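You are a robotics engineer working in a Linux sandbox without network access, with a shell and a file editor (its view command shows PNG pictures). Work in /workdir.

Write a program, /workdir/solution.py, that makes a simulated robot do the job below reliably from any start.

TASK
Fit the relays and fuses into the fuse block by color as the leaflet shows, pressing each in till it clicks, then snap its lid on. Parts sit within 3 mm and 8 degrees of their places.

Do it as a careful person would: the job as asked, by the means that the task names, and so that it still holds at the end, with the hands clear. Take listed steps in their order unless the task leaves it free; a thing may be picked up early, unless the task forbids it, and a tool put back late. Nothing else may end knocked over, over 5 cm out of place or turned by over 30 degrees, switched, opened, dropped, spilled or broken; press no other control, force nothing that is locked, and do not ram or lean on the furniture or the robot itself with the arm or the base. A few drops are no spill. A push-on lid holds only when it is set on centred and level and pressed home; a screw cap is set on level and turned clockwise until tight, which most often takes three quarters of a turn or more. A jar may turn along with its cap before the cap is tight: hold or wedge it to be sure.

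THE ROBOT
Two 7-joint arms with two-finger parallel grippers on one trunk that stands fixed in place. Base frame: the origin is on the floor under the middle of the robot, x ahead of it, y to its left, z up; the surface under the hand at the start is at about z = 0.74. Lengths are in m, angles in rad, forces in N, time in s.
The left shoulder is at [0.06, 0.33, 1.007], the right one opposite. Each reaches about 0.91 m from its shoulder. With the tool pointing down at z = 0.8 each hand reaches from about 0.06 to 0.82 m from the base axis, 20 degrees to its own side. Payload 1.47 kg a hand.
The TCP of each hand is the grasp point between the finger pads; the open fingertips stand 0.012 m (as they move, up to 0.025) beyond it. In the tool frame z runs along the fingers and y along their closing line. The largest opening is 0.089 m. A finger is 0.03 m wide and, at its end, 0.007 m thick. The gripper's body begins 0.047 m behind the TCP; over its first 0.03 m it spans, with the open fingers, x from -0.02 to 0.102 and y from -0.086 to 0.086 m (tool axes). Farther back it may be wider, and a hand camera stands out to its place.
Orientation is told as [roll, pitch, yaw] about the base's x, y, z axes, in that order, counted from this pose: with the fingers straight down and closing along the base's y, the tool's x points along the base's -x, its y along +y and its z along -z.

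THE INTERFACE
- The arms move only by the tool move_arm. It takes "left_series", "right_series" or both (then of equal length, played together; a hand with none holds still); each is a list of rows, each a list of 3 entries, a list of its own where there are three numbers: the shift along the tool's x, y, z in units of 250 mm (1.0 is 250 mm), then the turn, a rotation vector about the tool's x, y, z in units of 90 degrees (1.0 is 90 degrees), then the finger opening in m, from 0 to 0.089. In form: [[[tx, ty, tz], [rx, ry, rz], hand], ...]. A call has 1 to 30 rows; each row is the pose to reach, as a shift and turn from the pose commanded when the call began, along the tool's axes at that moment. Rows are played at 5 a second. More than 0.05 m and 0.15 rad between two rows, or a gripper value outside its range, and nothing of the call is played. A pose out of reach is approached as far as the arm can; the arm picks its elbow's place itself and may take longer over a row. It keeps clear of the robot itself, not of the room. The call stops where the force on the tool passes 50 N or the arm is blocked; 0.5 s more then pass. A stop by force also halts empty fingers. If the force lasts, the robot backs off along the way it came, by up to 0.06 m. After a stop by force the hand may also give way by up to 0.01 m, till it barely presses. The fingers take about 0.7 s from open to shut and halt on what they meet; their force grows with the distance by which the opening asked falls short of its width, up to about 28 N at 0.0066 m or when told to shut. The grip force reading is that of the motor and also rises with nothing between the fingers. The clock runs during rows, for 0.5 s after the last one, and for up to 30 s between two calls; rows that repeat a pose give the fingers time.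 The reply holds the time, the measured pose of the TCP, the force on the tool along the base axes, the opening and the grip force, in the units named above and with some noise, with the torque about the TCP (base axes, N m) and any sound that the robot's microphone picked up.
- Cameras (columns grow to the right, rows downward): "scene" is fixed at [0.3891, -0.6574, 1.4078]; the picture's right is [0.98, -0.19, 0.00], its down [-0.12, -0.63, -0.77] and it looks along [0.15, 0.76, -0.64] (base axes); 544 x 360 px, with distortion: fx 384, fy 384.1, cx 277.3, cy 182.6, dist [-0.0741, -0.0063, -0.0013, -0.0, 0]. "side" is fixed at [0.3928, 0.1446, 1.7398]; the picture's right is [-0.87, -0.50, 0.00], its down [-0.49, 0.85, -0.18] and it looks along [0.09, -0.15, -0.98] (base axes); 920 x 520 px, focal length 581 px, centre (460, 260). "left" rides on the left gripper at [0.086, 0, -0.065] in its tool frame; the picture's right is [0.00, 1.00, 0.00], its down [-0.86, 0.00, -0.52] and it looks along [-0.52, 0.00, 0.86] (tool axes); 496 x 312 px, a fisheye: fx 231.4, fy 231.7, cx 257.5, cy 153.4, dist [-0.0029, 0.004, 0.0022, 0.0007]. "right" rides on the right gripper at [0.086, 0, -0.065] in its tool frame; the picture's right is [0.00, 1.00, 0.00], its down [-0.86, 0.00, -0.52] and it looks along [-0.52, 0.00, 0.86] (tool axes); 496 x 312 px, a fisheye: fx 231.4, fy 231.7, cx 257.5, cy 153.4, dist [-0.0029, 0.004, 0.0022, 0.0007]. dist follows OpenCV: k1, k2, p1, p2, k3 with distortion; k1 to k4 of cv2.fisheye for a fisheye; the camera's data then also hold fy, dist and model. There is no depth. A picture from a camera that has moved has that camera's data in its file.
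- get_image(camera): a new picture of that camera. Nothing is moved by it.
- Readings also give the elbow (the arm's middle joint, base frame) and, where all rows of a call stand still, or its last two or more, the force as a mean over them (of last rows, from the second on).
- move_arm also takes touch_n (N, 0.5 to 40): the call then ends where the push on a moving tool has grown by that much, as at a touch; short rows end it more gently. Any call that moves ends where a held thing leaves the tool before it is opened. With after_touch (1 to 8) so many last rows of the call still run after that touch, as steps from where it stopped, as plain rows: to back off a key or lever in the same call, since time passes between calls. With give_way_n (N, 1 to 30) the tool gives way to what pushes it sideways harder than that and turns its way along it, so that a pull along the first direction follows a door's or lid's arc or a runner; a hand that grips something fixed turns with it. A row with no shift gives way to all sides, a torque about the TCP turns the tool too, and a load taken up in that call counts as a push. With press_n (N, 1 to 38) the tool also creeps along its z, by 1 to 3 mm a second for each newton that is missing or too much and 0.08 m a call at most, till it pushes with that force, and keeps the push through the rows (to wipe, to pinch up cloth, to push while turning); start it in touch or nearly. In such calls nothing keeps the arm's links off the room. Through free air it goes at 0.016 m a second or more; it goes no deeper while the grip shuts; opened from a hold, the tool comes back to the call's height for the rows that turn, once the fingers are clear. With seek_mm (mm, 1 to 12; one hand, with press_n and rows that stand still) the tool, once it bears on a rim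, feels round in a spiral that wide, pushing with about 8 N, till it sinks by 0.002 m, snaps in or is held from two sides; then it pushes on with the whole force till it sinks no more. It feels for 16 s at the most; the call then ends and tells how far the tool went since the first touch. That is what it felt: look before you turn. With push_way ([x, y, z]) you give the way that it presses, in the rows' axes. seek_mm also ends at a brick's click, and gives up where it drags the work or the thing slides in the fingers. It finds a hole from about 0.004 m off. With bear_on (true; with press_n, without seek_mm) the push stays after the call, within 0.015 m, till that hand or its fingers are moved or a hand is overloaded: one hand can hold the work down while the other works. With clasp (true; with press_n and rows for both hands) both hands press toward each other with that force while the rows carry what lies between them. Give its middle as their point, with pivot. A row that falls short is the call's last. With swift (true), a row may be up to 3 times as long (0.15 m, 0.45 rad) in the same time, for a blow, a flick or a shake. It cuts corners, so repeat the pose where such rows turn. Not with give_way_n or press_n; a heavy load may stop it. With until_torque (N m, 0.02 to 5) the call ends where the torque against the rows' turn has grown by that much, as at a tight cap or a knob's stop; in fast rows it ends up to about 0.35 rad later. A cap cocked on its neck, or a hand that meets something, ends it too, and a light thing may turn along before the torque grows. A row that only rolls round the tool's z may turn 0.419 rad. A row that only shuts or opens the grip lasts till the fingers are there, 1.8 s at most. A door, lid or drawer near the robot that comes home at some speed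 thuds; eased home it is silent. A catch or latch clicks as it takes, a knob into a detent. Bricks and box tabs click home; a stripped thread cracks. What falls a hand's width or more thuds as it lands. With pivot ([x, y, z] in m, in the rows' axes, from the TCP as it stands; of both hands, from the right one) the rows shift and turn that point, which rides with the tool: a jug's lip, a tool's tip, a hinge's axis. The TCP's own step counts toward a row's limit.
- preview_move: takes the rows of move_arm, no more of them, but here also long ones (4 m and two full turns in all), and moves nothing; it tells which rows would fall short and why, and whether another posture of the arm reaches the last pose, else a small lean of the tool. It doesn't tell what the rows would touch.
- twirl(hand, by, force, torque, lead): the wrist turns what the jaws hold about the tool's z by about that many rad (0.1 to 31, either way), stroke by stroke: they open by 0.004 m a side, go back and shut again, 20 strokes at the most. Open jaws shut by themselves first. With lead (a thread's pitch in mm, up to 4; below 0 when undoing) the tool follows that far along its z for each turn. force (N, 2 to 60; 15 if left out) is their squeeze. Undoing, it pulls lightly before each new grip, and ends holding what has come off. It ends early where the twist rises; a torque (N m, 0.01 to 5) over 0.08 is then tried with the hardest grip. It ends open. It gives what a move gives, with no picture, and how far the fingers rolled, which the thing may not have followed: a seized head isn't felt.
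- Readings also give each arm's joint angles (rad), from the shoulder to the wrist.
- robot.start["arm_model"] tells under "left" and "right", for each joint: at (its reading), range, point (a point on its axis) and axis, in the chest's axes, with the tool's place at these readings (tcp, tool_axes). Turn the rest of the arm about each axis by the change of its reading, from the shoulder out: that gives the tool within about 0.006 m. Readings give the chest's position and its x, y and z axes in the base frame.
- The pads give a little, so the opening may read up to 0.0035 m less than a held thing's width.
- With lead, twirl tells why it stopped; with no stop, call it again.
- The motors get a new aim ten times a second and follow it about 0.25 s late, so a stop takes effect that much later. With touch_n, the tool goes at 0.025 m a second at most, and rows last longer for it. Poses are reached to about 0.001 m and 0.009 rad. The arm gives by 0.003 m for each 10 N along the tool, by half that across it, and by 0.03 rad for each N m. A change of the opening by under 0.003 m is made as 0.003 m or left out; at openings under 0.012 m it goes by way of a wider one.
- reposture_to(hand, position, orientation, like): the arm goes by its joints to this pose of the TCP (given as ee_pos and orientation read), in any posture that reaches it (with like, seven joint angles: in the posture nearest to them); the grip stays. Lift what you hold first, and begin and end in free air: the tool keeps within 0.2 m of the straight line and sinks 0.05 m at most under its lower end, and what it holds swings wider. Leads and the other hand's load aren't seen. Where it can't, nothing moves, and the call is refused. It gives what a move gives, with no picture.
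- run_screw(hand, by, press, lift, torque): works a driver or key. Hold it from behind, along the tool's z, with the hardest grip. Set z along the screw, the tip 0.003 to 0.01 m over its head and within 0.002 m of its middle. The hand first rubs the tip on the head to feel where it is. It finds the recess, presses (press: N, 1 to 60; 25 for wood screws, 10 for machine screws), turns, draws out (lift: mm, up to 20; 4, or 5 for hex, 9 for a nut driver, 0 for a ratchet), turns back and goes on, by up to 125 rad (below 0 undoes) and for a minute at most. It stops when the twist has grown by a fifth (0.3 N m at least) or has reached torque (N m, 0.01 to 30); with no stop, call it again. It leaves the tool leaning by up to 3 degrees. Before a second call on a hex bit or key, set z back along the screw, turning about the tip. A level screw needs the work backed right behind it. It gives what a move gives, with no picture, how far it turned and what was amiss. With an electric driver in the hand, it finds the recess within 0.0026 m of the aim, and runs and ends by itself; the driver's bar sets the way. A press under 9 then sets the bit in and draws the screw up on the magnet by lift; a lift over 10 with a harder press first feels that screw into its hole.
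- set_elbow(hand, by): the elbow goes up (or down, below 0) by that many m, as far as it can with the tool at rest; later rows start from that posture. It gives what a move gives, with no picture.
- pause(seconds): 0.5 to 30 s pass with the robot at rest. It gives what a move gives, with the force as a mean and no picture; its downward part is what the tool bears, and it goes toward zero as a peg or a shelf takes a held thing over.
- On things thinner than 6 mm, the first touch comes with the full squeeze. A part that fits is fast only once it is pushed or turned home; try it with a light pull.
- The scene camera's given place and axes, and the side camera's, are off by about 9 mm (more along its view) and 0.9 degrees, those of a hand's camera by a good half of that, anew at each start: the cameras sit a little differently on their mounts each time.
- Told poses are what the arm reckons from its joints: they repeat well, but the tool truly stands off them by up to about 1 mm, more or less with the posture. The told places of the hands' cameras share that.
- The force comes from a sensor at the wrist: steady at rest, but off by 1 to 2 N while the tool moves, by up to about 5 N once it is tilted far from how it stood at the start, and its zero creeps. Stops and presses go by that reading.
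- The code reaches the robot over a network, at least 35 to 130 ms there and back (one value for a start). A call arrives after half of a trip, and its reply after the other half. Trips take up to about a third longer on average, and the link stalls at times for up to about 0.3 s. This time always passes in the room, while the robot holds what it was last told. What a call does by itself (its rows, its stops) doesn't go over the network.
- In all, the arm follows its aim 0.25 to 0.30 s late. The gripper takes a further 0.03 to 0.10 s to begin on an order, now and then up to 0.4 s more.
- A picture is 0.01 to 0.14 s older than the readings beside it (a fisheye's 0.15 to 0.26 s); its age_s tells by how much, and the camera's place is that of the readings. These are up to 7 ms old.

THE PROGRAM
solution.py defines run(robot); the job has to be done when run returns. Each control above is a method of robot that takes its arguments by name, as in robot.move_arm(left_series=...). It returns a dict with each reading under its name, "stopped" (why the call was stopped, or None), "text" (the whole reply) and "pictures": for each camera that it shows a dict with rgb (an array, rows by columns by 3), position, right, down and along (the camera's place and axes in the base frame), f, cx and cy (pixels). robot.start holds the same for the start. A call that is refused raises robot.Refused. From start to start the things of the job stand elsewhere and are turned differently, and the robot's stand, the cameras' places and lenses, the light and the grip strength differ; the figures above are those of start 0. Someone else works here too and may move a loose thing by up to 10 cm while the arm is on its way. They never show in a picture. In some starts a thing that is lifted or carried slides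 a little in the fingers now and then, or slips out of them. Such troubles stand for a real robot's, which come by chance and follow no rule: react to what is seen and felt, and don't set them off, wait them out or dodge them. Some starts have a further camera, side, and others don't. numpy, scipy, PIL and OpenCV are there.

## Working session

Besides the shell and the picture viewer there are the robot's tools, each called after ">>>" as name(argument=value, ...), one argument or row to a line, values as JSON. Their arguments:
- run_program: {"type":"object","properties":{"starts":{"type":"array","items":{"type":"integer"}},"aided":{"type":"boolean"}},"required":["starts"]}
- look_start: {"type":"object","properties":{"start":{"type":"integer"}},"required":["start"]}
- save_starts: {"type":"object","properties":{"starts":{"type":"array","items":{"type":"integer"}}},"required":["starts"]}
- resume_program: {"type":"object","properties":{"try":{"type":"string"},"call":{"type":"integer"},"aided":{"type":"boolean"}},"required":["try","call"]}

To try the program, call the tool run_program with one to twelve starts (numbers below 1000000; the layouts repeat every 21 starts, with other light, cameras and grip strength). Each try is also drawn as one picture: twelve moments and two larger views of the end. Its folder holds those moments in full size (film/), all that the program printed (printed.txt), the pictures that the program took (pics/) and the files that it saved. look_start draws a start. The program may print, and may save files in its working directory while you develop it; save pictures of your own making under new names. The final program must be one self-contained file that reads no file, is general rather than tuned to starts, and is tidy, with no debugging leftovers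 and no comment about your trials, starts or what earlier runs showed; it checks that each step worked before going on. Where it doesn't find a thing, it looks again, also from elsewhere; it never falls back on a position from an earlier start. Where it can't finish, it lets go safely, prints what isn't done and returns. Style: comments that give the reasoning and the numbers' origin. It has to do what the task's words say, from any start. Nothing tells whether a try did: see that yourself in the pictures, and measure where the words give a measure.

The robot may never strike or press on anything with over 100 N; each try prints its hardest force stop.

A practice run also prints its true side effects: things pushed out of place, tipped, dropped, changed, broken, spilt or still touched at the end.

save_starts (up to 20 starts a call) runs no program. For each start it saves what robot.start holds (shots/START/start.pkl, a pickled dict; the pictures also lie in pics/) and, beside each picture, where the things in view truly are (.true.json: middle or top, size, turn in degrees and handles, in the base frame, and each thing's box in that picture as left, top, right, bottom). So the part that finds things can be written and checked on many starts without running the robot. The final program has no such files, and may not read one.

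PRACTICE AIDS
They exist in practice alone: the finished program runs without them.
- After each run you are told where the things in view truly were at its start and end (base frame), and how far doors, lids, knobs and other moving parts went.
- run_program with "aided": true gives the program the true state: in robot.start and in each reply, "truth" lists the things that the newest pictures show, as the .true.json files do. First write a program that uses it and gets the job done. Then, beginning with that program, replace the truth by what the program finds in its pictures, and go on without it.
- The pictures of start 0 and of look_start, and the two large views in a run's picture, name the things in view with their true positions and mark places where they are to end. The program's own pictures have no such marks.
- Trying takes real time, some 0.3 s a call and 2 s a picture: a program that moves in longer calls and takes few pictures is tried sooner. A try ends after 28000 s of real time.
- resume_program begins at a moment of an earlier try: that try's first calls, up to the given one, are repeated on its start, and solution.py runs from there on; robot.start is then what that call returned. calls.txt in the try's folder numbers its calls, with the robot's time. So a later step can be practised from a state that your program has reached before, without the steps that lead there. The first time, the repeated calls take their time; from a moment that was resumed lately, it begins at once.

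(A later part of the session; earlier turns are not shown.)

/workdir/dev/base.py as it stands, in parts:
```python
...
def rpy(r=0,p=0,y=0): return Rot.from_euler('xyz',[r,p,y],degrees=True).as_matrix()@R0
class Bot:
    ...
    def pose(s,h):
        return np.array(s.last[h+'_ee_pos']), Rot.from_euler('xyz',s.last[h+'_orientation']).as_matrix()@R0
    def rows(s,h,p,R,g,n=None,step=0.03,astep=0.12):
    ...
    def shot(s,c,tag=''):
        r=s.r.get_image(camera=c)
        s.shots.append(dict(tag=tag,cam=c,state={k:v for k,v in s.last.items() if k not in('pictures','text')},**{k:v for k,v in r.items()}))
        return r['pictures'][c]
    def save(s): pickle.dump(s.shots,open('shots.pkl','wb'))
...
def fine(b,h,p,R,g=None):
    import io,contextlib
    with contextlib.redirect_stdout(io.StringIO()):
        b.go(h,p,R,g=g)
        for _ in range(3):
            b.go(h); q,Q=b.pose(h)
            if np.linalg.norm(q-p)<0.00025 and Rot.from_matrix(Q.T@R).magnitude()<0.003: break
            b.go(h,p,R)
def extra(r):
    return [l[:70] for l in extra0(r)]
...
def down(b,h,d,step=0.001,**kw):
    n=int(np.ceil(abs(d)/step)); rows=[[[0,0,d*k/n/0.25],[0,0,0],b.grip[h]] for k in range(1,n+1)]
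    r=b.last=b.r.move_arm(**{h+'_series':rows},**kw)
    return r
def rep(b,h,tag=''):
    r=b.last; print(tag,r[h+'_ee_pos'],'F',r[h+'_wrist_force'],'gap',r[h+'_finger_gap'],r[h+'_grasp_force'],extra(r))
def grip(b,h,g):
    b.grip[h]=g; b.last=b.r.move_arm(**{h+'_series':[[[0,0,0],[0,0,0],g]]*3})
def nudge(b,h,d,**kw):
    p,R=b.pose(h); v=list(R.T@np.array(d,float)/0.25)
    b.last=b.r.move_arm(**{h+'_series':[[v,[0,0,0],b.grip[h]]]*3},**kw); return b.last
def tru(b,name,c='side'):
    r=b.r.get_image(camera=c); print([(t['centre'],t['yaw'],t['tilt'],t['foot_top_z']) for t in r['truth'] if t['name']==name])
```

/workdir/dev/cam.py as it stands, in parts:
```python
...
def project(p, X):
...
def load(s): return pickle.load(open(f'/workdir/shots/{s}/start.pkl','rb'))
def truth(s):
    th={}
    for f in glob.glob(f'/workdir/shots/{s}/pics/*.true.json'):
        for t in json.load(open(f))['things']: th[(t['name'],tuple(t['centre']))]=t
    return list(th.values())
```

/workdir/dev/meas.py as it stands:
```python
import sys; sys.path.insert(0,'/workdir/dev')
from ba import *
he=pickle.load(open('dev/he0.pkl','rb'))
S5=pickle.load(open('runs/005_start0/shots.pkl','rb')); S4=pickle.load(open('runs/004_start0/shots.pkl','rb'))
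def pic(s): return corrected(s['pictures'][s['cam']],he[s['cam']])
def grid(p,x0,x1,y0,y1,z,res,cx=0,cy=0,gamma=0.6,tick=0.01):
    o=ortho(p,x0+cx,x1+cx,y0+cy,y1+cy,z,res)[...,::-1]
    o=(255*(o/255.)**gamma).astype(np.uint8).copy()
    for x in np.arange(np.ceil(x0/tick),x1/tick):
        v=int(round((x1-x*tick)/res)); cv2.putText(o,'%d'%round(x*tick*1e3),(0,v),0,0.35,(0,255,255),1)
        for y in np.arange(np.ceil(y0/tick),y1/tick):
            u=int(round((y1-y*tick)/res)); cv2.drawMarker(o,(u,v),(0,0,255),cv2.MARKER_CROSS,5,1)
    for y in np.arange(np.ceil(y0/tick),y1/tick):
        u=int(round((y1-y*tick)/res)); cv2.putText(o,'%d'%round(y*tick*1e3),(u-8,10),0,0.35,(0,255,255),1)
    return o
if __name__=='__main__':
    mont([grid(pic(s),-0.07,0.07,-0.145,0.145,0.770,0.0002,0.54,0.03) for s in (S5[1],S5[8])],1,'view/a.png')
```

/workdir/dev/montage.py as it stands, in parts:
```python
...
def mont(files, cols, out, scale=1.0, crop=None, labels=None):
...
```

```bash
cd /workdir; grep -n get_image runs/006_start0/calls.txt; cat dev/base.py > solution.py; cat >> solution.py <<'E'
def run(robot):
    b=Bot(robot); h='left'; b.grip[h]=0.0
    c=np.array([0.5122,0.1145,0.827])
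    for dx,dy in((0,0),(0,1),(0,-1),(1,0),(-1,0),(0,2),(-2,0),(2,-2)):
        fine(b,h,c+[dx/1e3,dy/1e3,0],rpy()); down(b,h,0.02,touch_n=3); rep(b,h,'probe %d %d'%(dx,dy))
        for k in range(14):
            F=np.array(b.last[h+'_wrist_force'])
            nudge(b,h,[F[0]*1.5e-4-0.0004,F[1]*1.5e-4+0.0002,-0.0015]); r=b.last
            print('  ',r[h+'_ee_pos'],r[h+'_wrist_force'],extra(r))
            if 'snap' in r['text'] or r[h+'_wrist_force'][2]>25: break
        for k in range(14):
            F=np.array(b.last[h+'_wrist_force'])
            nudge(b,h,[F[0]*1.5e-4,F[1]*1.5e-4,0.003]); r=b.last
            print('  up',r[h+'_ee_pos'],r[h+'_wrist_force'],extra(r))
            if r[h+'_ee_pos'][2]>0.82: break
        tru(b,'red fuse',h)
E
```

```text
89:89 96.9 s get_image
97:97 105.3 s get_image
214:214 221.9 s get_image
229:229 233.5 s get_image
232:232 236.7 s get_image
233:233 236.7 s get_image
```

>>> resume_program(
  try="006_start0",
  call=97,
  aided=true,
)

```text
start 0: the program ran to its end; ended at 366 s after 221 calls; force stops 0; side effects: red maxi fuse is still touched; picture: runs/008_start0/film.png
truly, at the start (base frame, m): red fuse middle [0.633, 0.235, 0.762], turned 0.0 degrees; yellow fuse middle [0.455, 0.097, 0.744], turned 133.0 degrees; blue fuse middle [0.647, 0.313, 0.744], turned 99.0 degrees; green fuse middle [0.553, 0.235, 0.762], turned 0.0 degrees; brown fuse middle [0.332, 0.065, 0.744], turned 141.0 degrees; orange fuse middle [0.611, 0.163, 0.744], turned 48.0 degrees; white fuse middle [0.728, 0.181, 0.744], turned -176.0 degrees; black relay middle [0.672, -0.282, 0.754], turned -45.0 degrees; grey relay middle [0.577, -0.293, 0.754], turned -8.0 degrees; black relay middle [0.506, -0.249,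 0.754], turned -10.0 degrees; purple relay middle [0.735, -0.245, 0.748], turned 6.0 degrees; teal relay middle [0.449, -0.034, 0.748], turned -111.0 degrees; fuse block lid middle [0.7, 0.03, 0.767], turned -90.0 degrees; spacer sleeve middle [0.503, -0.39, 0.751], turned -90.0 degrees; carbon drag washer middle [0.58, -0.393, 0.761], turned -90.0 degrees; decoy wing middle [0.466, 0.6, 0.759], turned -180.0 degrees
truly, at the end (base frame, m): red fuse middle [0.511, 0.114, 0.792], turned -90.0 degrees; yellow fuse middle [0.455, 0.097, 0.744], turned 133.0 degrees; blue fuse middle [0.647, 0.313, 0.744], turned 99.0 degrees; green fuse middle [0.553, 0.235, 0.762], turned 0.0 degrees; brown fuse middle [0.332, 0.065, 0.744], turned 141.0 degrees; orange fuse middle [0.611, 0.163, 0.744], turned 48.0 degrees; white fuse middle [0.728, 0.181, 0.744], turned -176.0 degrees; black relay middle [0.672, -0.282, 0.754], turned -45.0 degrees; grey relay middle [0.577, -0.293, 0.754], turned -8.0 degrees; black relay middle [0.506, -0.249, 0.754], turned -10.0 degrees; purple relay middle [0.735, -0.245, 0.748], turned 6.0 degrees; teal relay middle [0.449, -0.034, 0.748], turned -111.0 degrees; fuse block lid middle [0.7, 0.03, 0.767], turned -90.0 degrees; spacer sleeve middle [0.503, -0.39, 0.751], turned -90.0 degrees; main gear middle [0.503, -0.465, 0.744], turned -90.0 degrees; carbon drag washer middle [0.58, -0.393, 0.761], turned -90.0 degrees
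e force on the tool changed by as muc']
   [0.5111, 0.1146, 0.8159] [1.5, -2.5, 1.7] []
   [0.5111, 0.1145, 0.8153] [0.3, -1.1, 5.1] []
   [0.5112, 0.1142, 0.8135] [0.9, -1.2, 4.0] []
   [0.5111, 0.1143, 0.8135] [2.1, -1.4, 4.8] []
   [0.5109, 0.1143, 0.813] [0.8, -0.7, 7.4] []
   [0.5109, 0.1143, 0.8127] [0.2, -0.4, 8.8] []
   [0.5112, 0.1142, 0.8116] [-0.7, 0.2, 11.2] []
   [0.511, 0.1143, 0.8116] [0.1, 0.0, 12.1] []
   [0.5111, 0.1142, 0.8113] [-1.1, 0.7, 15.4] []
   [0.5111, 0.1143, 0.8113] [-0.5, -0.6, 17.0] []
   [0.5111, 0.1143, 0.8113] [0.1, -0.3, 19.1] []
   [0.5111, 0.1143, 0.8113] [-0.6, 0.0, 21.2] []
   [0.5111, 0.1143, 0.8112] [-0.7, 0.4, 24.2] []
   [0.5111, 0.1143, 0.8112] [-1.3, 1.2, 26.0] []
  up [0.511, 0.1145, 0.8071] [4.6, -2.2, 12.4] ['heard: snap']
  up [0.511, 0.1145, 0.8071] [7.4, -3.4, 6.3] []
  up [0.511, 0.1145, 0.8071] [6.2, -3.6, 2.0] []
  up [0.5111, 0.1144, 0.8071] [7.2, -3.2, -2.3] []
  up [0.5112, 0.1144, 0.8072] [8.0, -3.9, -7.7] []
  up [0.5112, 0.1144, 0.8073] [8.3, -4.7, -12.1] []
  up [0.5112, 0.1143, 0.8095] [7.3, -3.2, -11.9] []
  up [0.5129, 0.1129, 0.8194] [-0.3, -0.2, 0.0] ['heard: pop']
  up [0.5131, 0.1128, 0.8229] [0.2, -0.1, 0.1] []
[([0.512, 0.113, 0.791], -90.0, 0, [0.774, 0.808])]
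probe 2 -2 [0.514, 0.1127, 0.8179] F [-0.5, -0.3, 0.3] gap 0.0088 27.8 ['stopped in row 11 (left hand): the force on the tool changed by as muc']
   [0.514, 0.1126, 0.8179] [-0.8, 0.1, 2.8] []
   [0.5138, 0.1127, 0.8178] [-1.0, 0.4, 5.7] []
   [0.5138, 0.1127, 0.8178] [-1.8, 1.2, 7.7] []
   [0.5137, 0.1127, 0.8178] [-1.5, 1.2, 10.9] []
   [0.5115, 0.1143, 0.812] [-0.2, -0.1, 2.7] []
   [0.5115, 0.1144, 0.8116] [-0.5, 0.3, 5.5] []
   [0.5115, 0.114, 0.8112] [-0.8, 0.7, 7.3] []
   [0.5114, 0.1141, 0.8108] [-0.3, 0.9, 8.4] []
   [0.5115, 0.1142, 0.8104] [-1.0, 0.9, 10.4] []
   [0.5114, 0.1143, 0.8102] [-0.5, -0.2, 11.7] []
   [0.5113, 0.1142, 0.8092] [-1.5, 0.4, 13.3] []
   [0.5112, 0.1143, 0.8091] [-0.4, 0.3, 14.7] []
   [0.5112, 0.1145, 0.806] [1.4, -1.0, 11.1] ['heard: snap']
  up [0.5112, 0.1145, 0.806] [4.9, -2.7, 4.5] []
  up [0.5112, 0.1145, 0.806] [5.8, -3.3, -0.4] []
  up [0.5112, 0.1145, 0.806] [6.5, -3.0, -5.3] []
  up [0.5113, 0.1145, 0.806] [6.9, -3.9, -10.1] []
  up [0.5111, 0.1142, 0.808] [5.0, -3.2, -10.3] []
  up [0.5115, 0.1141, 0.8161] [0.1, 0.2, 0.2] ['heard: pop']
  up [0.5121, 0.1133, 0.82] [0.2, -0.3, 0.4] []
  up [0.5119, 0.1136, 0.8226] [-0.1, -0.2, 0.2] []
[([0.511, 0.114, 0.792], -90.0, 1, [0.775, 0.809])]
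```

```bash
cd /workdir; cut -c1-100 runs/008_start0/printed.txt | head -130
```

```text
probe 0 0 [0.5126, 0.1145, 0.8166] F [-0.1, -0.1, 0.4] gap 0.0088 28.3 ['stopped in row 13 (left han
   [0.5126, 0.1145, 0.8166] [-0.9, 0.1, 2.5] []
   [0.5124, 0.1145, 0.8164] [-0.9, 0.4, 5.4] []
   [0.5121, 0.1144, 0.8161] [-1.9, 1.0, 7.5] []
   [0.5117, 0.1143, 0.8131] [0.8, 0.1, 4.1] []
   [0.5117, 0.1144, 0.8127] [0.5, -0.9, 5.6] []
   [0.5116, 0.1146, 0.8124] [0.1, -0.7, 7.1] []
   [0.5115, 0.1146, 0.812] [0.4, -0.1, 8.8] []
   [0.5113, 0.1147, 0.8114] [-0.3, 0.2, 11.4] []
   [0.5113, 0.1147, 0.8114] [-1.1, 0.7, 13.0] []
   [0.5111, 0.1147, 0.8087] [1.3, -0.4, 10.5] []
   [0.5112, 0.1146, 0.8071] [1.6, -0.6, 10.7] ['heard: snap']
  up [0.5112, 0.1146, 0.8071] [4.9, -2.1, 4.0] []
  up [0.5112, 0.1146, 0.8071] [5.8, -2.8, -1.0] []
  up [0.5113, 0.1146, 0.8071] [6.5, -3.7, -6.0] []
  up [0.5113, 0.1145, 0.8071] [7.0, -2.9, -10.8] []
  up [0.5113, 0.1145, 0.8093] [5.5, -2.3, -10.0] []
  up [0.5114, 0.1145, 0.8097] [5.9, -2.7, -14.2] []
  up [0.5134, 0.1143, 0.8209] [0.3, 0.0, 0.0] ['heard: pop']
[([0.512, 0.114, 0.789], -90.0, 0, [0.772, 0.806])]
probe 0 1 [0.5126, 0.1147, 0.817] F [0.0, -1.8, -0.2] gap 0.0088 27.8 ['stopped in row 12 (left hand
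   [0.5121, 0.1146, 0.8167] [1.3, -0.8, 1.3] []
   [0.5121, 0.1146, 0.816] [-0.2, -1.8, 3.1] []
   [0.5119, 0.1145, 0.8152] [0.7, -0.8, 4.8] []
   [0.5119, 0.1146, 0.8149] [0.4, -1.7, 5.2] []
   [0.5118, 0.1144, 0.813] [0.1, -0.4, 6.2] []
   [0.5118, 0.1145, 0.8129] [-0.3, -1.1, 7.4] []
   [0.5116, 0.1144, 0.8125] [0.5, -0.2, 8.9] []
   [0.5116, 0.1146, 0.8117] [-0.6, -0.6, 11.2] []
   [0.5115, 0.1147, 0.8117] [0.5, -0.9, 11.4] []
   [0.5115, 0.1149, 0.8093] [0.9, -1.5, 9.9] []
   [0.5114, 0.1147, 0.8072] [1.5, -1.6, 9.3] ['heard: snap']
  up [0.5114, 0.1146, 0.8072] [4.4, -2.0, 3.6] []
  up [0.5114, 0.1146, 0.8072] [5.3, -2.5, -1.4] []
  up [0.5115, 0.1146, 0.8072] [5.9, -3.4, -6.3] []
  up [0.5116, 0.1146, 0.8073] [6.2, -3.8, -11.0] []
  up [0.5113, 0.1145, 0.8096] [4.8, -2.1, -9.7] []
  up [0.5131, 0.1134, 0.8193] [0.0, -0.1, 0.0] ['heard: pop']
  up [0.513, 0.1131, 0.8221] [0.0, 0.2, -0.2] []
[([0.512, 0.113, 0.79], -90.0, 1, [0.773, 0.807])]
probe 0 -1 [0.5126, 0.114, 0.8171] F [0.3, -0.1, -0.3] gap 0.0088 27.4 ['stopped in row 12 (left han
   [0.5123, 0.1141, 0.8168] [0.0, 2.4, 2.5] []
   [0.5121, 0.1143, 0.8162] [1.1, 1.3, 2.9] []
   [0.512, 0.1142, 0.8161] [0.2, 1.7, 5.2] []
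   [0.5121, 0.1144, 0.8135] [0.7, 0.3, 4.1] []
   [0.5119, 0.1145, 0.8135] [1.7, -0.2, 4.4] []
   [0.5118, 0.1142, 0.8125] [1.0, 0.4, 6.8] []
   [0.5118, 0.1142, 0.812] [-0.1, 0.9, 9.2] []
   [0.512, 0.1145, 0.8117] [-1.2, 1.2, 11.0] []
   [0.5119, 0.1147, 0.8112] [-0.7, 0.4, 12.2] []
   [0.5117, 0.1147, 0.8112] [0.2, -0.3, 13.8] []
   [0.5117, 0.1147, 0.809] [1.4, -0.9, 11.0] []
   [0.5112, 0.1145, 0.8074] [2.0, -1.1, 10.9] ['heard: snap']
  up [0.5112, 0.1145, 0.8073] [4.4, -2.6, 5.6] []
  up [0.5112, 0.1145, 0.8073] [4.8, -3.0, 0.7] []
  up [0.5113, 0.1144, 0.8074] [6.2, -2.7, -4.1] []
  up [0.5114, 0.1144, 0.8074] [6.5, -3.3, -8.8] []
  up [0.5113, 0.1145, 0.8091] [4.6, -2.9, -9.9] []
  up [0.5113, 0.1144, 0.8094] [5.9, -2.5, -14.2] []
  up [0.5133, 0.1141, 0.8207] [0.1, -0.1, -0.1] ['heard: pop']
[([0.512, 0.114, 0.789], -90.0, 0, [0.772, 0.806])]
probe 1 0 [0.5135, 0.1151, 0.8178] F [0.1, -0.3, 0.4] gap 0.0088 27.5 ['stopped in row 12 (left hand
   [0.5135, 0.115, 0.8178] [-0.8, 0.2, 3.1] []
   [0.5126, 0.1143, 0.8167] [-1.8, -0.4, 4.9] []
   [0.5124, 0.1144, 0.8165] [-1.3, -0.6, 5.3] []
   [0.5121, 0.1142, 0.816] [-3.0, 0.2, 9.1] []
   [0.5117, 0.1145, 0.8131] [0.5, -0.9, 5.2] []
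   [0.5117, 0.1145, 0.813] [0.7, -0.7, 6.3] []
   [0.5115, 0.1143, 0.8122] [-0.5, -0.1, 8.5] []
   [0.5116, 0.1143, 0.8122] [-1.5, 0.0, 10.2] []
   [0.5116, 0.1143, 0.8113] [-1.0, 0.4, 11.9] []
   [0.5115, 0.1143, 0.8113] [0.3, 0.1, 12.6] []
   [0.5113, 0.1144, 0.809] [1.1, -1.2, 10.8] []
   [0.5113, 0.1145, 0.8073] [1.4, -0.7, 10.6] ['heard: snap']
  up [0.5113, 0.1145, 0.8073] [4.0, -1.6, 6.4] []
  up [0.5113, 0.1145, 0.8073] [4.4, -2.1, 1.2] []
  up [0.5113, 0.1146, 0.8073] [7.3, -3.7, -4.5] []
  up [0.5115, 0.1145, 0.8073] [6.1, -4.0, -8.7] []
  up [0.5112, 0.1143, 0.8097] [5.1, -2.2, -9.4] []
  up [0.5119, 0.1142, 0.8171] [0.5, -1.6, 0.2] ['heard: pop']
  up [0.5116, 0.1142, 0.8205] [0.2, -0.2, 0.3] []
[([0.511, 0.114, 0.788], -90.0, 0, [0.771, 0.805])]
probe -1 0 [0.5111, 0.1141, 0.8172] F [0.3, -0.8, -0.1] gap 0.0088 27.9 ['stopped in row 12 (left ha
   [0.5108, 0.1142, 0.8167] [1.7, -1.2, 2.0] []
   [0.511, 0.1142, 0.8165] [1.7, -0.7, 4.2] []
   [0.5111, 0.1142, 0.8163] [0.7, -0.5, 5.7] []
   [0.5112, 0.1142, 0.8151] [0.4, -0.1, 6.4] []
   [0.5113, 0.1144, 0.8132] [0.6, -1.6, 5.7] []
   [0.5111, 0.1143, 0.8129] [1.8, -0.3, 6.9] []
   [0.511, 0.1143, 0.8122] [0.4, -1.2, 8.9] []
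   [0.5112, 0.1144, 0.8117] [-0.6, -1.0, 11.2] []
   [0.5111, 0.1145, 0.8117] [0.4, -1.0, 11.8] []
   [0.5111, 0.1144, 0.8114] [-0.5, -0.5, 14.7] []
   [0.5112, 0.1144, 0.8113] [-1.4, -0.2, 17.0] []
   [0.5113, 0.1144, 0.8113] [-1.3, 0.0, 19.9] []
   [0.5113, 0.1144, 0.8112] [-0.1, -0.2, 21.3] []
   [0.5111, 0.1143, 0.8072] [1.8, -1.2, 16.5] ['heard: snap']
  up [0.5111, 0.1143, 0.8072] [5.0, -2.8, 9.2] []
  up [0.5111, 0.1144, 0.8072] [4.8, -3.2, 6.6] []
  up [0.5111, 0.1143, 0.8072] [5.4, -2.4, 1.6] []
  up [0.5111, 0.1143, 0.8072] [7.2, -3.5, -5.2] []
  up [0.5113, 0.1143, 0.8072] [6.4, -4.0, -8.3] []
  up [0.5113, 0.1142, 0.8074] [7.5, -3.5, -12.7] []
  up [0.5117, 0.1141, 0.8103] [5.8, -3.1, -11.4] []
  up [0.5134, 0.1128, 0.8205] [-0.1, -0.3, 0.2] ['heard: pop']
[([0.512, 0.113, 0.789], -90.0, 0, [0.772, 0.806])]
probe 0 2 [0.5119, 0.1149, 0.8173] F [0.1, -2.4, -0.2] gap 0.0088 27.5 ['stopped in row 13 (left han
   [0.5118, 0.115, 0.8174] [0.7, -2.9, 0.7] []
   [0.5118, 0.1152, 0.8166] [0.3, -2.7, 2.3] []
   [0.5119, 0.1151, 0.8159] [0.0, -2.8, 3.1] []
   [0.5116, 0.1149, 0.8152] [1.0, -2.0, 4.6] []
   [0.5113, 0.1149, 0.8131] [0.8, -1.9, 4.8] []
   [0.5113, 0.1149, 0.813] [0.7, -1.4, 6.3] []
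   [0.5114, 0.1148, 0.8123] [-0.8, -0.6, 8.9] []
   [0.5113, 0.1148, 0.8123] [0.2, -0.7, 9.6] []
   [0.5114, 0.1148, 0.8114] [-0.6, -0.4, 11.6] []
   [0.5113, 0.1148, 0.8107] [0.0, -0.4, 13.1] []
   [0.5113, 0.1148, 0.8106] [-0.4, 0.0, 14.4] []
   [0.5114, 0.1147, 0.8072] [1.3, -1.2, 10.8] ['heard: snap']
  up [0.5114, 0.1147, 0.8072] [3.7, -2.3, 6.3] []
  up [0.5113, 0.1148, 0.8072] [6.3, -3.4, 0.0] []
  up [0.5113, 0.1148, 0.8073] [7.0, -4.3, -5.0] []
  up [0.5115, 0.1146, 0.8073] [6.2, -3.1, -8.7] []
  up [0.5113, 0.1145, 0.8095] [5.3, -3.0, -9.1] []
  up [0.5116, 0.1141, 0.8172] [0.5, 0.6, 0.8] ['heard: pop']
  up [0.511, 0.113, 0.8204] [-0.1, -0.3, 0.3] []
[([0.51, 0.113, 0.788], -90.0, 0, [0.771, 0.805])]
probe -2 0 [0.5113, 0.1143, 0.8158] F [0.3, -0.8, 0.4] gap 0.0088 28.3 ['stopped in row 14 (left han
   [0.5111, 0.1146, 0.8159] [1.5, -2.5, 1.7] []
   [0.5111, 0.1145, 0.8153] [0.3, -1.1, 5.1] []
```

```bash
cd /workdir; cat dev/base.py > solution.py; cat >> solution.py <<'E'
def camat(b,h,cam,R):
    fine(b,h,np.array(cam)-R@np.array([0.086,0,-0.065]),R); rep(b,h); b.shot(h,'geo')
def run(robot):
    b=Bot(robot)
    P=np.array([0.42,0.1,0.95])
    fine(b,'left',P,rpy(0,0,90),g=0.04)
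    fine(b,'right',[0.42,-0.25,1.0],rpy(0,0,-90)); fine(b,'right',[0.42,-0.25,1.0],rpy(0,0,-180)); fine(b,'right',[0.42,-0.25,1.0],rpy(0,0,-270))
    R=Rot.from_euler('x',59,degrees=True).as_matrix()@rpy(0,0,-270)
    print(R@np.array([-0.52,0,0.856]))
    camat(b,'right',[0.42,-0.10,0.99],R)
    for g in(0.0,0.089):
        grip(b,'left',g); b.shot('right','geo')
    grip(b,'left',0.04)
    fine(b,'left',P,rpy(0,0,180)); b.shot('right','geo')
    camat(b,'right',[0.42,-0.12,1.05],R)
    fine(b,'left',P,rpy(0,0,90)); b.shot('right','geo')
    fine(b,'left',[0.35,0.4,1.0],rpy(0,0,0))
    fine(b,'right',[0.42,-0.25,1.0],rpy(0,0,-180)); fine(b,'right',[0.42,-0.25,1.0],rpy(0,0,-90))
    fine(b,'right',[0.42,-0.1,0.9],rpy(0,0,0))
    camat(b,'right',[0.27,0.0,0.80],rpy(0,-22,0))
    fine(b,'right',[0.42,-0.1,0.9],rpy(0,0,0))
    fine(b,'right',[0.6,-0.2,0.9],rpy(0,0,-90));fine(b,'right',[0.6,-0.2,0.9],rpy(0,0,-180));fine(b,'right',[0.6,-0.2,0.9],rpy(0,0,-270))
    camat(b,'right',[0.62,-0.22,0.845],Rot.from_euler('x',20,degrees=True).as_matrix()@rpy(0,0,-270))
    fine(b,'right',[0.6,-0.2,0.9],rpy(0,0,-270))
    camat(b,'right',[0.75,-0.32,0.93],Rot.from_euler('xy',[25,-15],degrees=True).as_matrix()@rpy(0,0,-270))
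    fine(b,'right',[0.45,-0.3,0.95],rpy(0,0,-180))
    fine(b,'left',[0.6,0.2,0.9],rpy(0,0,90));fine(b,'left',[0.6,0.2,0.9],rpy(0,0,180))
    camat(b,'left',[0.70,0.13,0.90],rpy(0,0,180))
    fine(b,'left',[0.6,0.2,0.9],rpy(0,0,270))
    camat(b,'left',[0.60,0.28,0.855],Rot.from_euler('x',-15,degrees=True).as_matrix()@rpy(0,0,270))
    b.save()
E
python3 - <<'E'
import sys; sys.path.insert(0,'/workdir/dev')
from cam import *
for s in range(21):
    T=[t for t in truth(s) if t['name'].endswith((' fuse',' relay'))]
    d=[(min(np.hypot(t['centre'][0]-.06,t['centre'][1]-y) for y in(.33,-.33)),t['name'],t['centre']) for t in T]
    print(s,len(T),[(round(float(a),3),n,c) for a,n,c in d if a>0.71],[(t['name'],t['centre'],t['tilt']) for t in T if t['tilt'] not in(0,90) or (t['tilt']==90 and t['foot_top_z'][0]>0.7405)],[(t['name'],t['centre'],t['size']) for t in truth(s) if 'leaflet' in t['name']])
E
```

```text
0 12 [] [] []
1 12 [] [('green fuse', [0.524, 0.164, 0.748], 103)] []
2 12 [(0.726, 'blue fuse', [0.775, 0.206, 0.744])] [] []
3 12 [(0.712, 'blue fuse', [0.727, 0.082, 0.744])] [] []
4 12 [(0.756, 'purple relay', [0.809, -0.228, 0.748])] [('green fuse', [0.544, 0.16, 0.751], 90)] []
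5 12 [(0.735, 'blue fuse', [0.756, 0.093, 0.744]), (0.743, 'white fuse', [0.788, 0.18, 0.744])] [] [('fuse block leaflet', [0.885, -0.07, 0.873], [0.42, 0.193, 0.265])]
6 12 [] [] []
7 12 [(0.749, 'blue fuse', [0.744, 0.025, 0.744]), (0.731, 'white fuse', [0.768, 0.148, 0.744])] [] []
8 12 [(0.757, 'blue fuse', [0.797, 0.157, 0.744]), (0.727, 'purple relay', [0.783, -0.254, 0.748])] [] []
9 12 [] [] []
10 12 [(0.78, 'purple relay', [0.825, -0.18, 0.748])] [] []
11 12 [] [] []
12 12 [(0.784, 'blue fuse', [0.83, 0.184, 0.744]), (0.745, 'purple relay', [0.8, -0.247, 0.748])] [] []
13 12 [(0.747, 'purple relay', [0.796, -0.203, 0.748])] [] []
14 12 [(0.73, 'blue fuse', [0.79, 0.322, 0.744]), (0.741, 'purple relay', [0.758, -0.08, 0.748])] [('green fuse', [0.589, 0.222, 0.749], 85)] []
15 12 [(0.753, 'red fuse', [0.749, 0.027, 0.744]), (0.774, 'blue fuse', [0.801, 0.107, 0.744])] [] []
16 12 [(0.772, 'white fuse', [0.832, 0.354, 0.744]), (0.746, 'purple relay', [0.759, -0.068, 0.748])] [] []
17 12 [(0.72, 'white fuse', [0.773, 0.228, 0.744])] [('yellow fuse', [0.529, 0.117, 0.749], 105)] []
18 12 [] [('yellow fuse', [0.555, 0.216, 0.748], 102)] []
19 12 [(0.737, 'purple relay', [0.77, -0.133, 0.748])] [] []
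20 12 [] [('yellow fuse', [0.523, 0.119, 0.748], 101)] []
```

>>> run_program(
  starts=[0],
)

```text
start 0: the program ran to its end; ended at 208 s after 196 calls; force stops 1, the hardest at 57 N; side effects: none; picture: runs/009_start0/film.png
truly, at the start (base frame, m): red fuse middle [0.633, 0.235, 0.762], turned 0.0 degrees; yellow fuse middle [0.455, 0.097, 0.744], turned 133.0 degrees; blue fuse middle [0.647, 0.313, 0.744], turned 99.0 degrees; green fuse middle [0.553, 0.235, 0.762], turned 0.0 degrees; brown fuse middle [0.332, 0.065, 0.744], turned 141.0 degrees; orange fuse middle [0.611, 0.163, 0.744], turned 48.0 degrees; white fuse middle [0.728, 0.181, 0.744], turned -176.0 degrees; black relay middle [0.672, -0.282, 0.754], turned -45.0 degrees; grey relay middle [0.577, -0.293, 0.754], turned -8.0 degrees; black relay middle [0.506, -0.249, 0.754], turned -10.0 degrees; purple relay middle [0.735, -0.245, 0.748], turned 6.0 degrees; teal relay middle [0.449, -0.034, 0.748], turned -111.0 degrees; fuse block lid middle [0.7, 0.03, 0.767], turned -90.0 degrees; spacer sleeve middle [0.503, -0.39, 0.751], turned -90.0 degrees; carbon drag washer middle [0.58, -0.393, 0.761], turned -90.0 degrees; decoy wing middle [0.466, 0.6, 0.759], turned -180.0 degrees
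truly, at the end (base frame, m): red fuse middle [0.633, 0.235, 0.762], turned 0.0 degrees; yellow fuse middle [0.455, 0.097, 0.744], turned 133.0 degrees; blue fuse middle [0.647, 0.313, 0.744], turned 99.0 degrees; green fuse middle [0.553, 0.235, 0.762], turned 0.0 degrees; brown fuse middle [0.332, 0.065, 0.744], turned 141.0 degrees; orange fuse middle [0.611, 0.163, 0.744], turned 48.0 degrees; white fuse middle [0.728, 0.181, 0.744], turned -176.0 degrees; black relay middle [0.672, -0.282, 0.754], turned -45.0 degrees; grey relay middle [0.577, -0.293, 0.754], turned -8.0 degrees; black relay middle [0.506, -0.249, 0.754], turned -10.0 degrees; purple relay middle [0.735, -0.245, 0.748], turned 6.0 degrees; teal relay middle [0.449, -0.034, 0.748], turned -111.0 degrees; fuse block lid middle [0.7, 0.03, 0.767], turned -90.0 degrees; spacer sleeve middle [0.503, -0.39, 0.751], turned -90.0 degrees; carbon drag washer middle [0.58, -0.393, 0.761], turned -90.0 degrees; main gear middle [0.503, -0.465, 0.744], turned -90.0 degrees
[-1.15463195e-16  1.00155501e+00  4.85440424e-03]
 [0.42, -0.0006, 1.0301] F [0.9, -2.6, -0.1] gap 0.0888 0.1 []
 [0.4194, -0.0201, 1.091] F [0.8, -2.4, 0.1] gap 0.0888 0.0 ['stops so far: 1, the hardest at 57 N']
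 [0.3739, 0.0002, 0.7731] F [0.4, -0.7, 0.8] gap 0.0888 0.0 ['stops so far: 1, the hardest at 57 N']
 [0.6199, -0.1164, 0.8138] F [0.7, -0.9, 0.3] gap 0.0888 0.1 ['stops so far: 1, the hardest at 57 N']
 [0.7557, -0.2143, 0.908] F [1.2, -1.7, 0.2] gap 0.0888 0.1 ['stops so far: 1, the hardest at 57 N']
 [0.6142, 0.1299, 0.8358] F [0.1, 0.1, 0.0] gap 0.0403 0.1 ['stops so far: 1, the hardest at 57 N']
 [0.6001, 0.1805, 0.8146] F [0.0, -0.1, 0.5] gap 0.0403 0.1 ['stops so far: 1, the hardest at 57 N']
```

```bash
cd /workdir; cat > dev/meas2.py <<'E'
import sys; sys.path.insert(0,'/workdir/dev')
from meas import *
S9=pickle.load(open('runs/009_start0/shots.pkl','rb'))
R0=np.diag([-1.,1,-1])
def toolpose(s,h): return np.array(s['state'][h+'_ee_pos']),Rot.from_euler('xyz',s['state'][h+'_orientation']).as_matrix()@R0
def plane(p,o,a,b,ar,br,res,tick=0.01,gamma=0.55):
    A,B=np.meshgrid(np.arange(*ar,res),np.arange(*br,res))
    uv=project(p,o+A[...,None]*a+B[...,None]*b).astype(np.float32)
    im=cv2.remap(p['rgb'],uv[...,0],uv[...,1],cv2.INTER_CUBIC)[...,::-1]
    im=(255*(im/255.)**gamma).astype(np.uint8).copy()
    for i in np.arange(np.ceil(ar[0]/tick),ar[1]/tick):
        u=int(round((i*tick-ar[0])/res)); cv2.putText(im,'%d'%round(i*tick*1e3),(u-8,24),0,0.33,(0,255,255),1)
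        for j in np.arange(np.ceil(br[0]/tick),br[1]/tick):
            v=int(round((j*tick-br[0])/res)); cv2.drawMarker(im,(u,v),(0,0,255),cv2.MARKER_CROSS,4,1); cv2.putText(im,'%d'%round(j*tick*1e3),(0,v+3),0,0.33,(0,255,255),1)
    return im
if __name__=='__main__':
    ims=[]
    for k in range(3):
        o,R=toolpose(S9[k],'left'); ims.append(plane(pic(S9[k]),o+R[:,0]*0.0,R[:,1],R[:,2],(-.1,.1),(-.11,.04),0.00025))
    o,R=toolpose(S9[3],'left'); print(S9[3]['state']['left_orientation']); ims.append(plane(pic(S9[3]),o,R[:,0],R[:,2],(-.1,.12),(-.16,.04),0.00033))
    mont(ims,2,'view/a.png')
    mont([cv2.resize((255*(s['pictures'][s['cam']]['rgb'][...,::-1]/255.)**.6).astype(np.uint8),None,fx=1.7,fy=1.7,interpolation=cv2.INTER_CUBIC) for s in S9[4:]],2,'view/b.png')
E
python3 dev/meas2.py
```

```text
[0.004, 0.002, 3.136]
```

View /workdir/view/a.png

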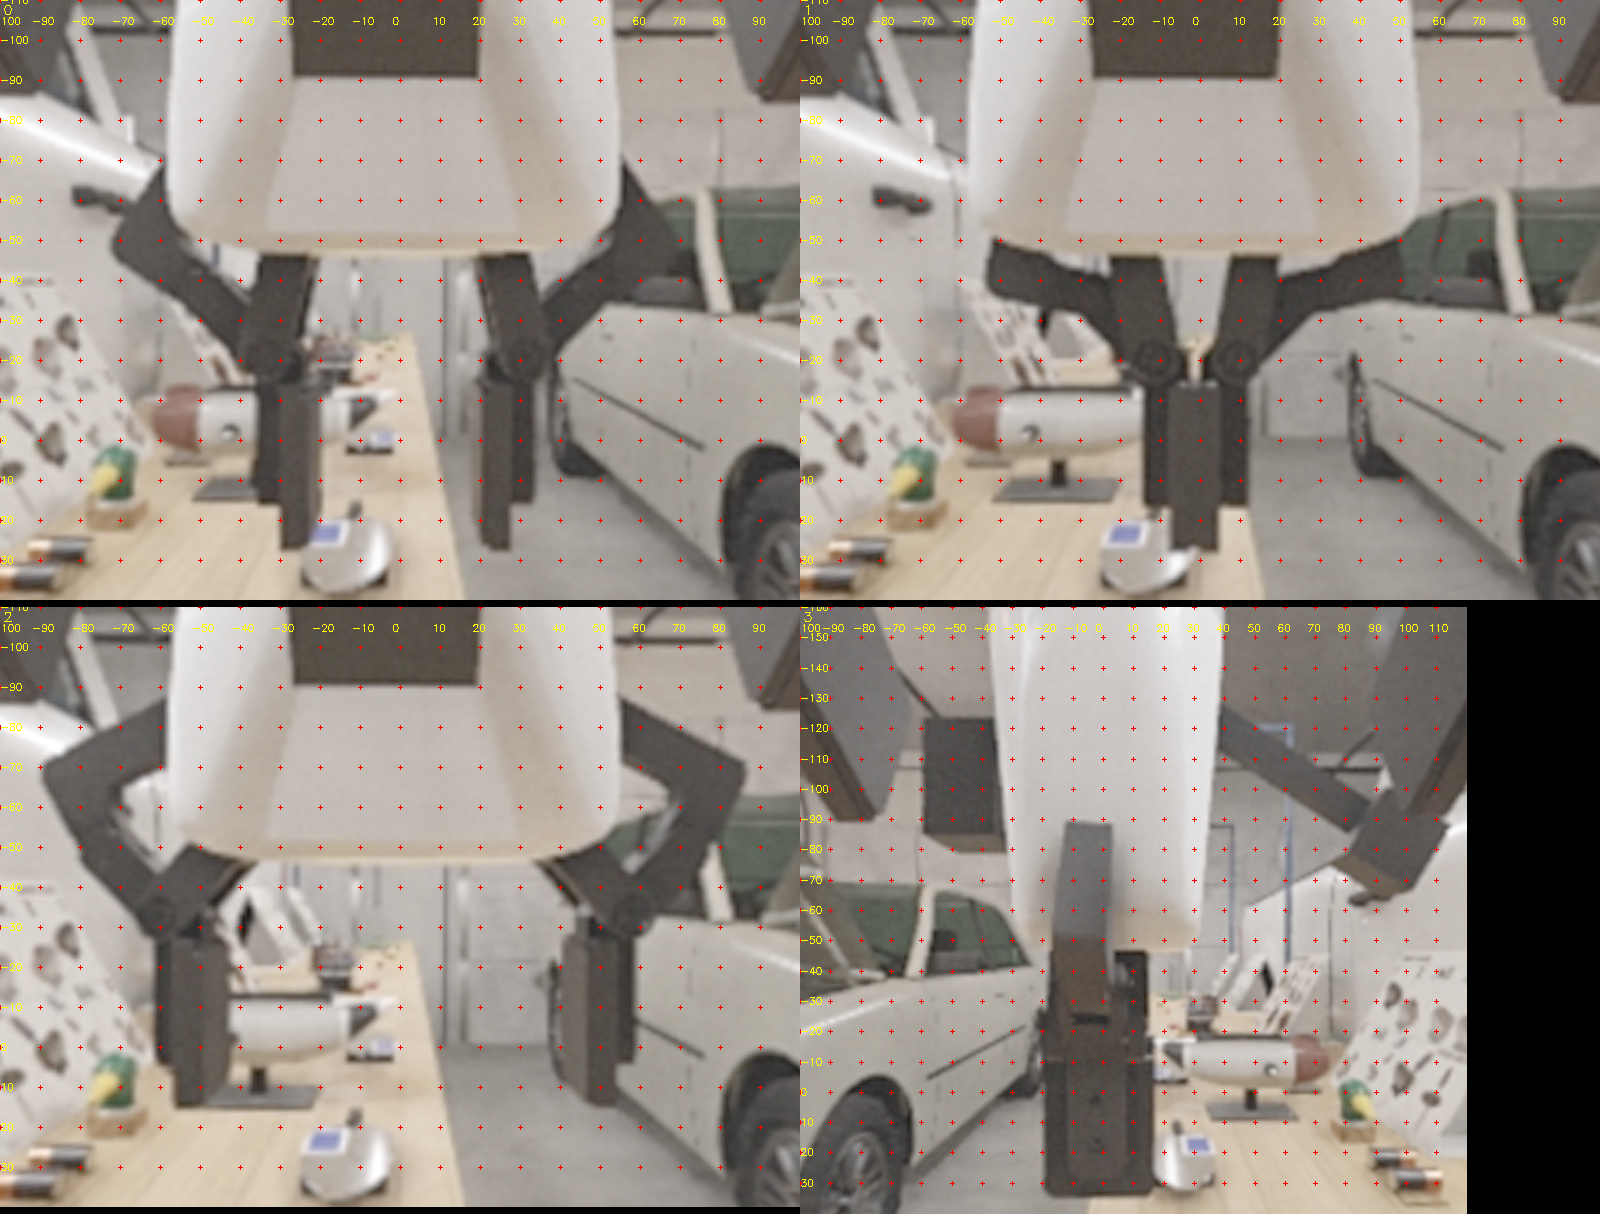

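View /workdir/view/b.png

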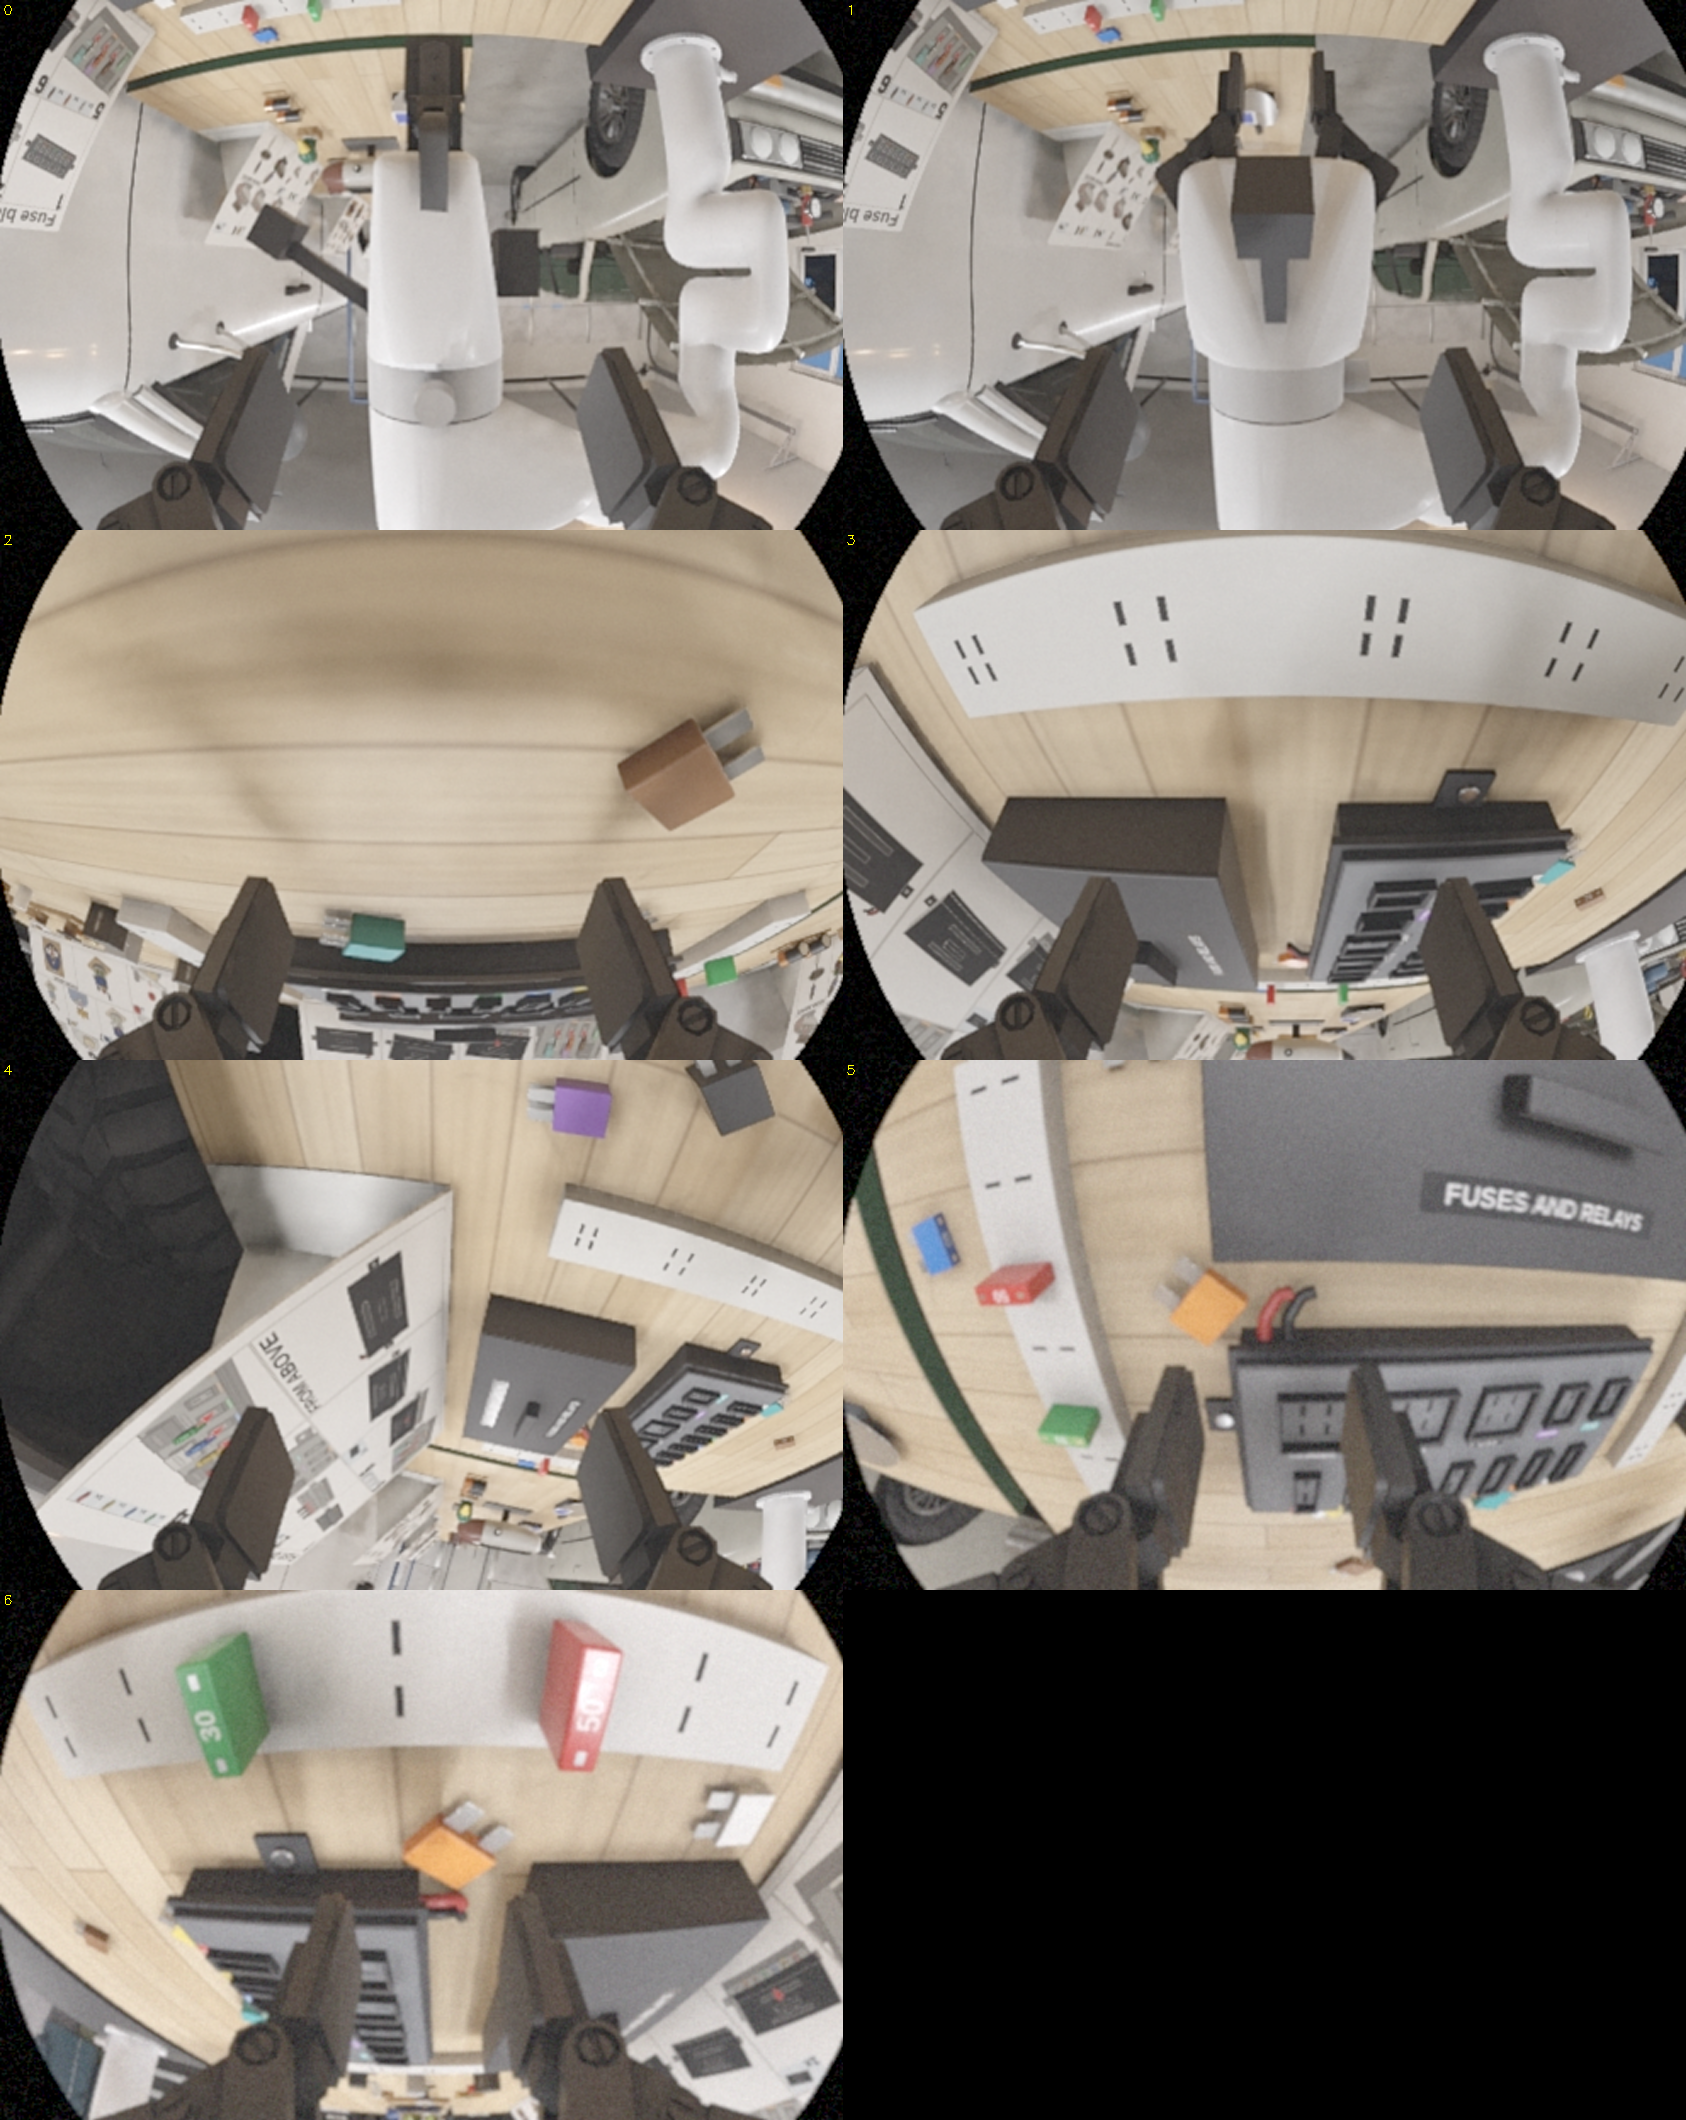

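```bash
cd /workdir; ls . dev runs; cat > dev/meas3.py <<'E'
import sys; sys.path.insert(0,'/workdir/dev')
from meas2 import *
ex,ey,ez=np.eye(3); c=np.array([0.5405,0.03,0.7405])
ims=[plane(pic(S9[7]),c-ey*0.113,ex,-ez,(-.075,.075),(-.05,.012),0.00016,0.005),
     plane(pic(S9[10]),c+ey*0.113,ex,-ez,(-.075,.075),(-.05,.012),0.00016,0.005),
     plane(pic(S9[7]),np.array([0.7005,0.03-0.118,0.7405]),ex,-ez,(-.075,.075),(-.05,.012),0.00016,0.005),
     plane(pic(S9[9]),c+ez*0.004+ey*0.1+ex*0.03,ex,ey,(-.075,.075),(-.035,.045),0.00016,0.005),
     plane(pic(S9[10]),c+ez*0.004+ey*0.1+ex*0.03,ex,ey,(-.075,.075),(-.035,.045),0.00016,0.005),
     plane(pic(S9[8]),np.array([0.85,-0.18,0.7405]),ex,-ez,(-.13,.13),(-.27,.012),0.0005,0.02)]
mont(ims,2,'view/a.png')
E
python3 dev/meas3.py
```

```text
.:
dev
pics
runs
shots
solution.py
start0
view

dev:
ba.py
base.py
cam.py
he0.pkl
meas.py
meas2.py
montage.py

runs:
003_start0
004_start0
005_start0
006_start0
007_start0
008_start0
009_start0
```

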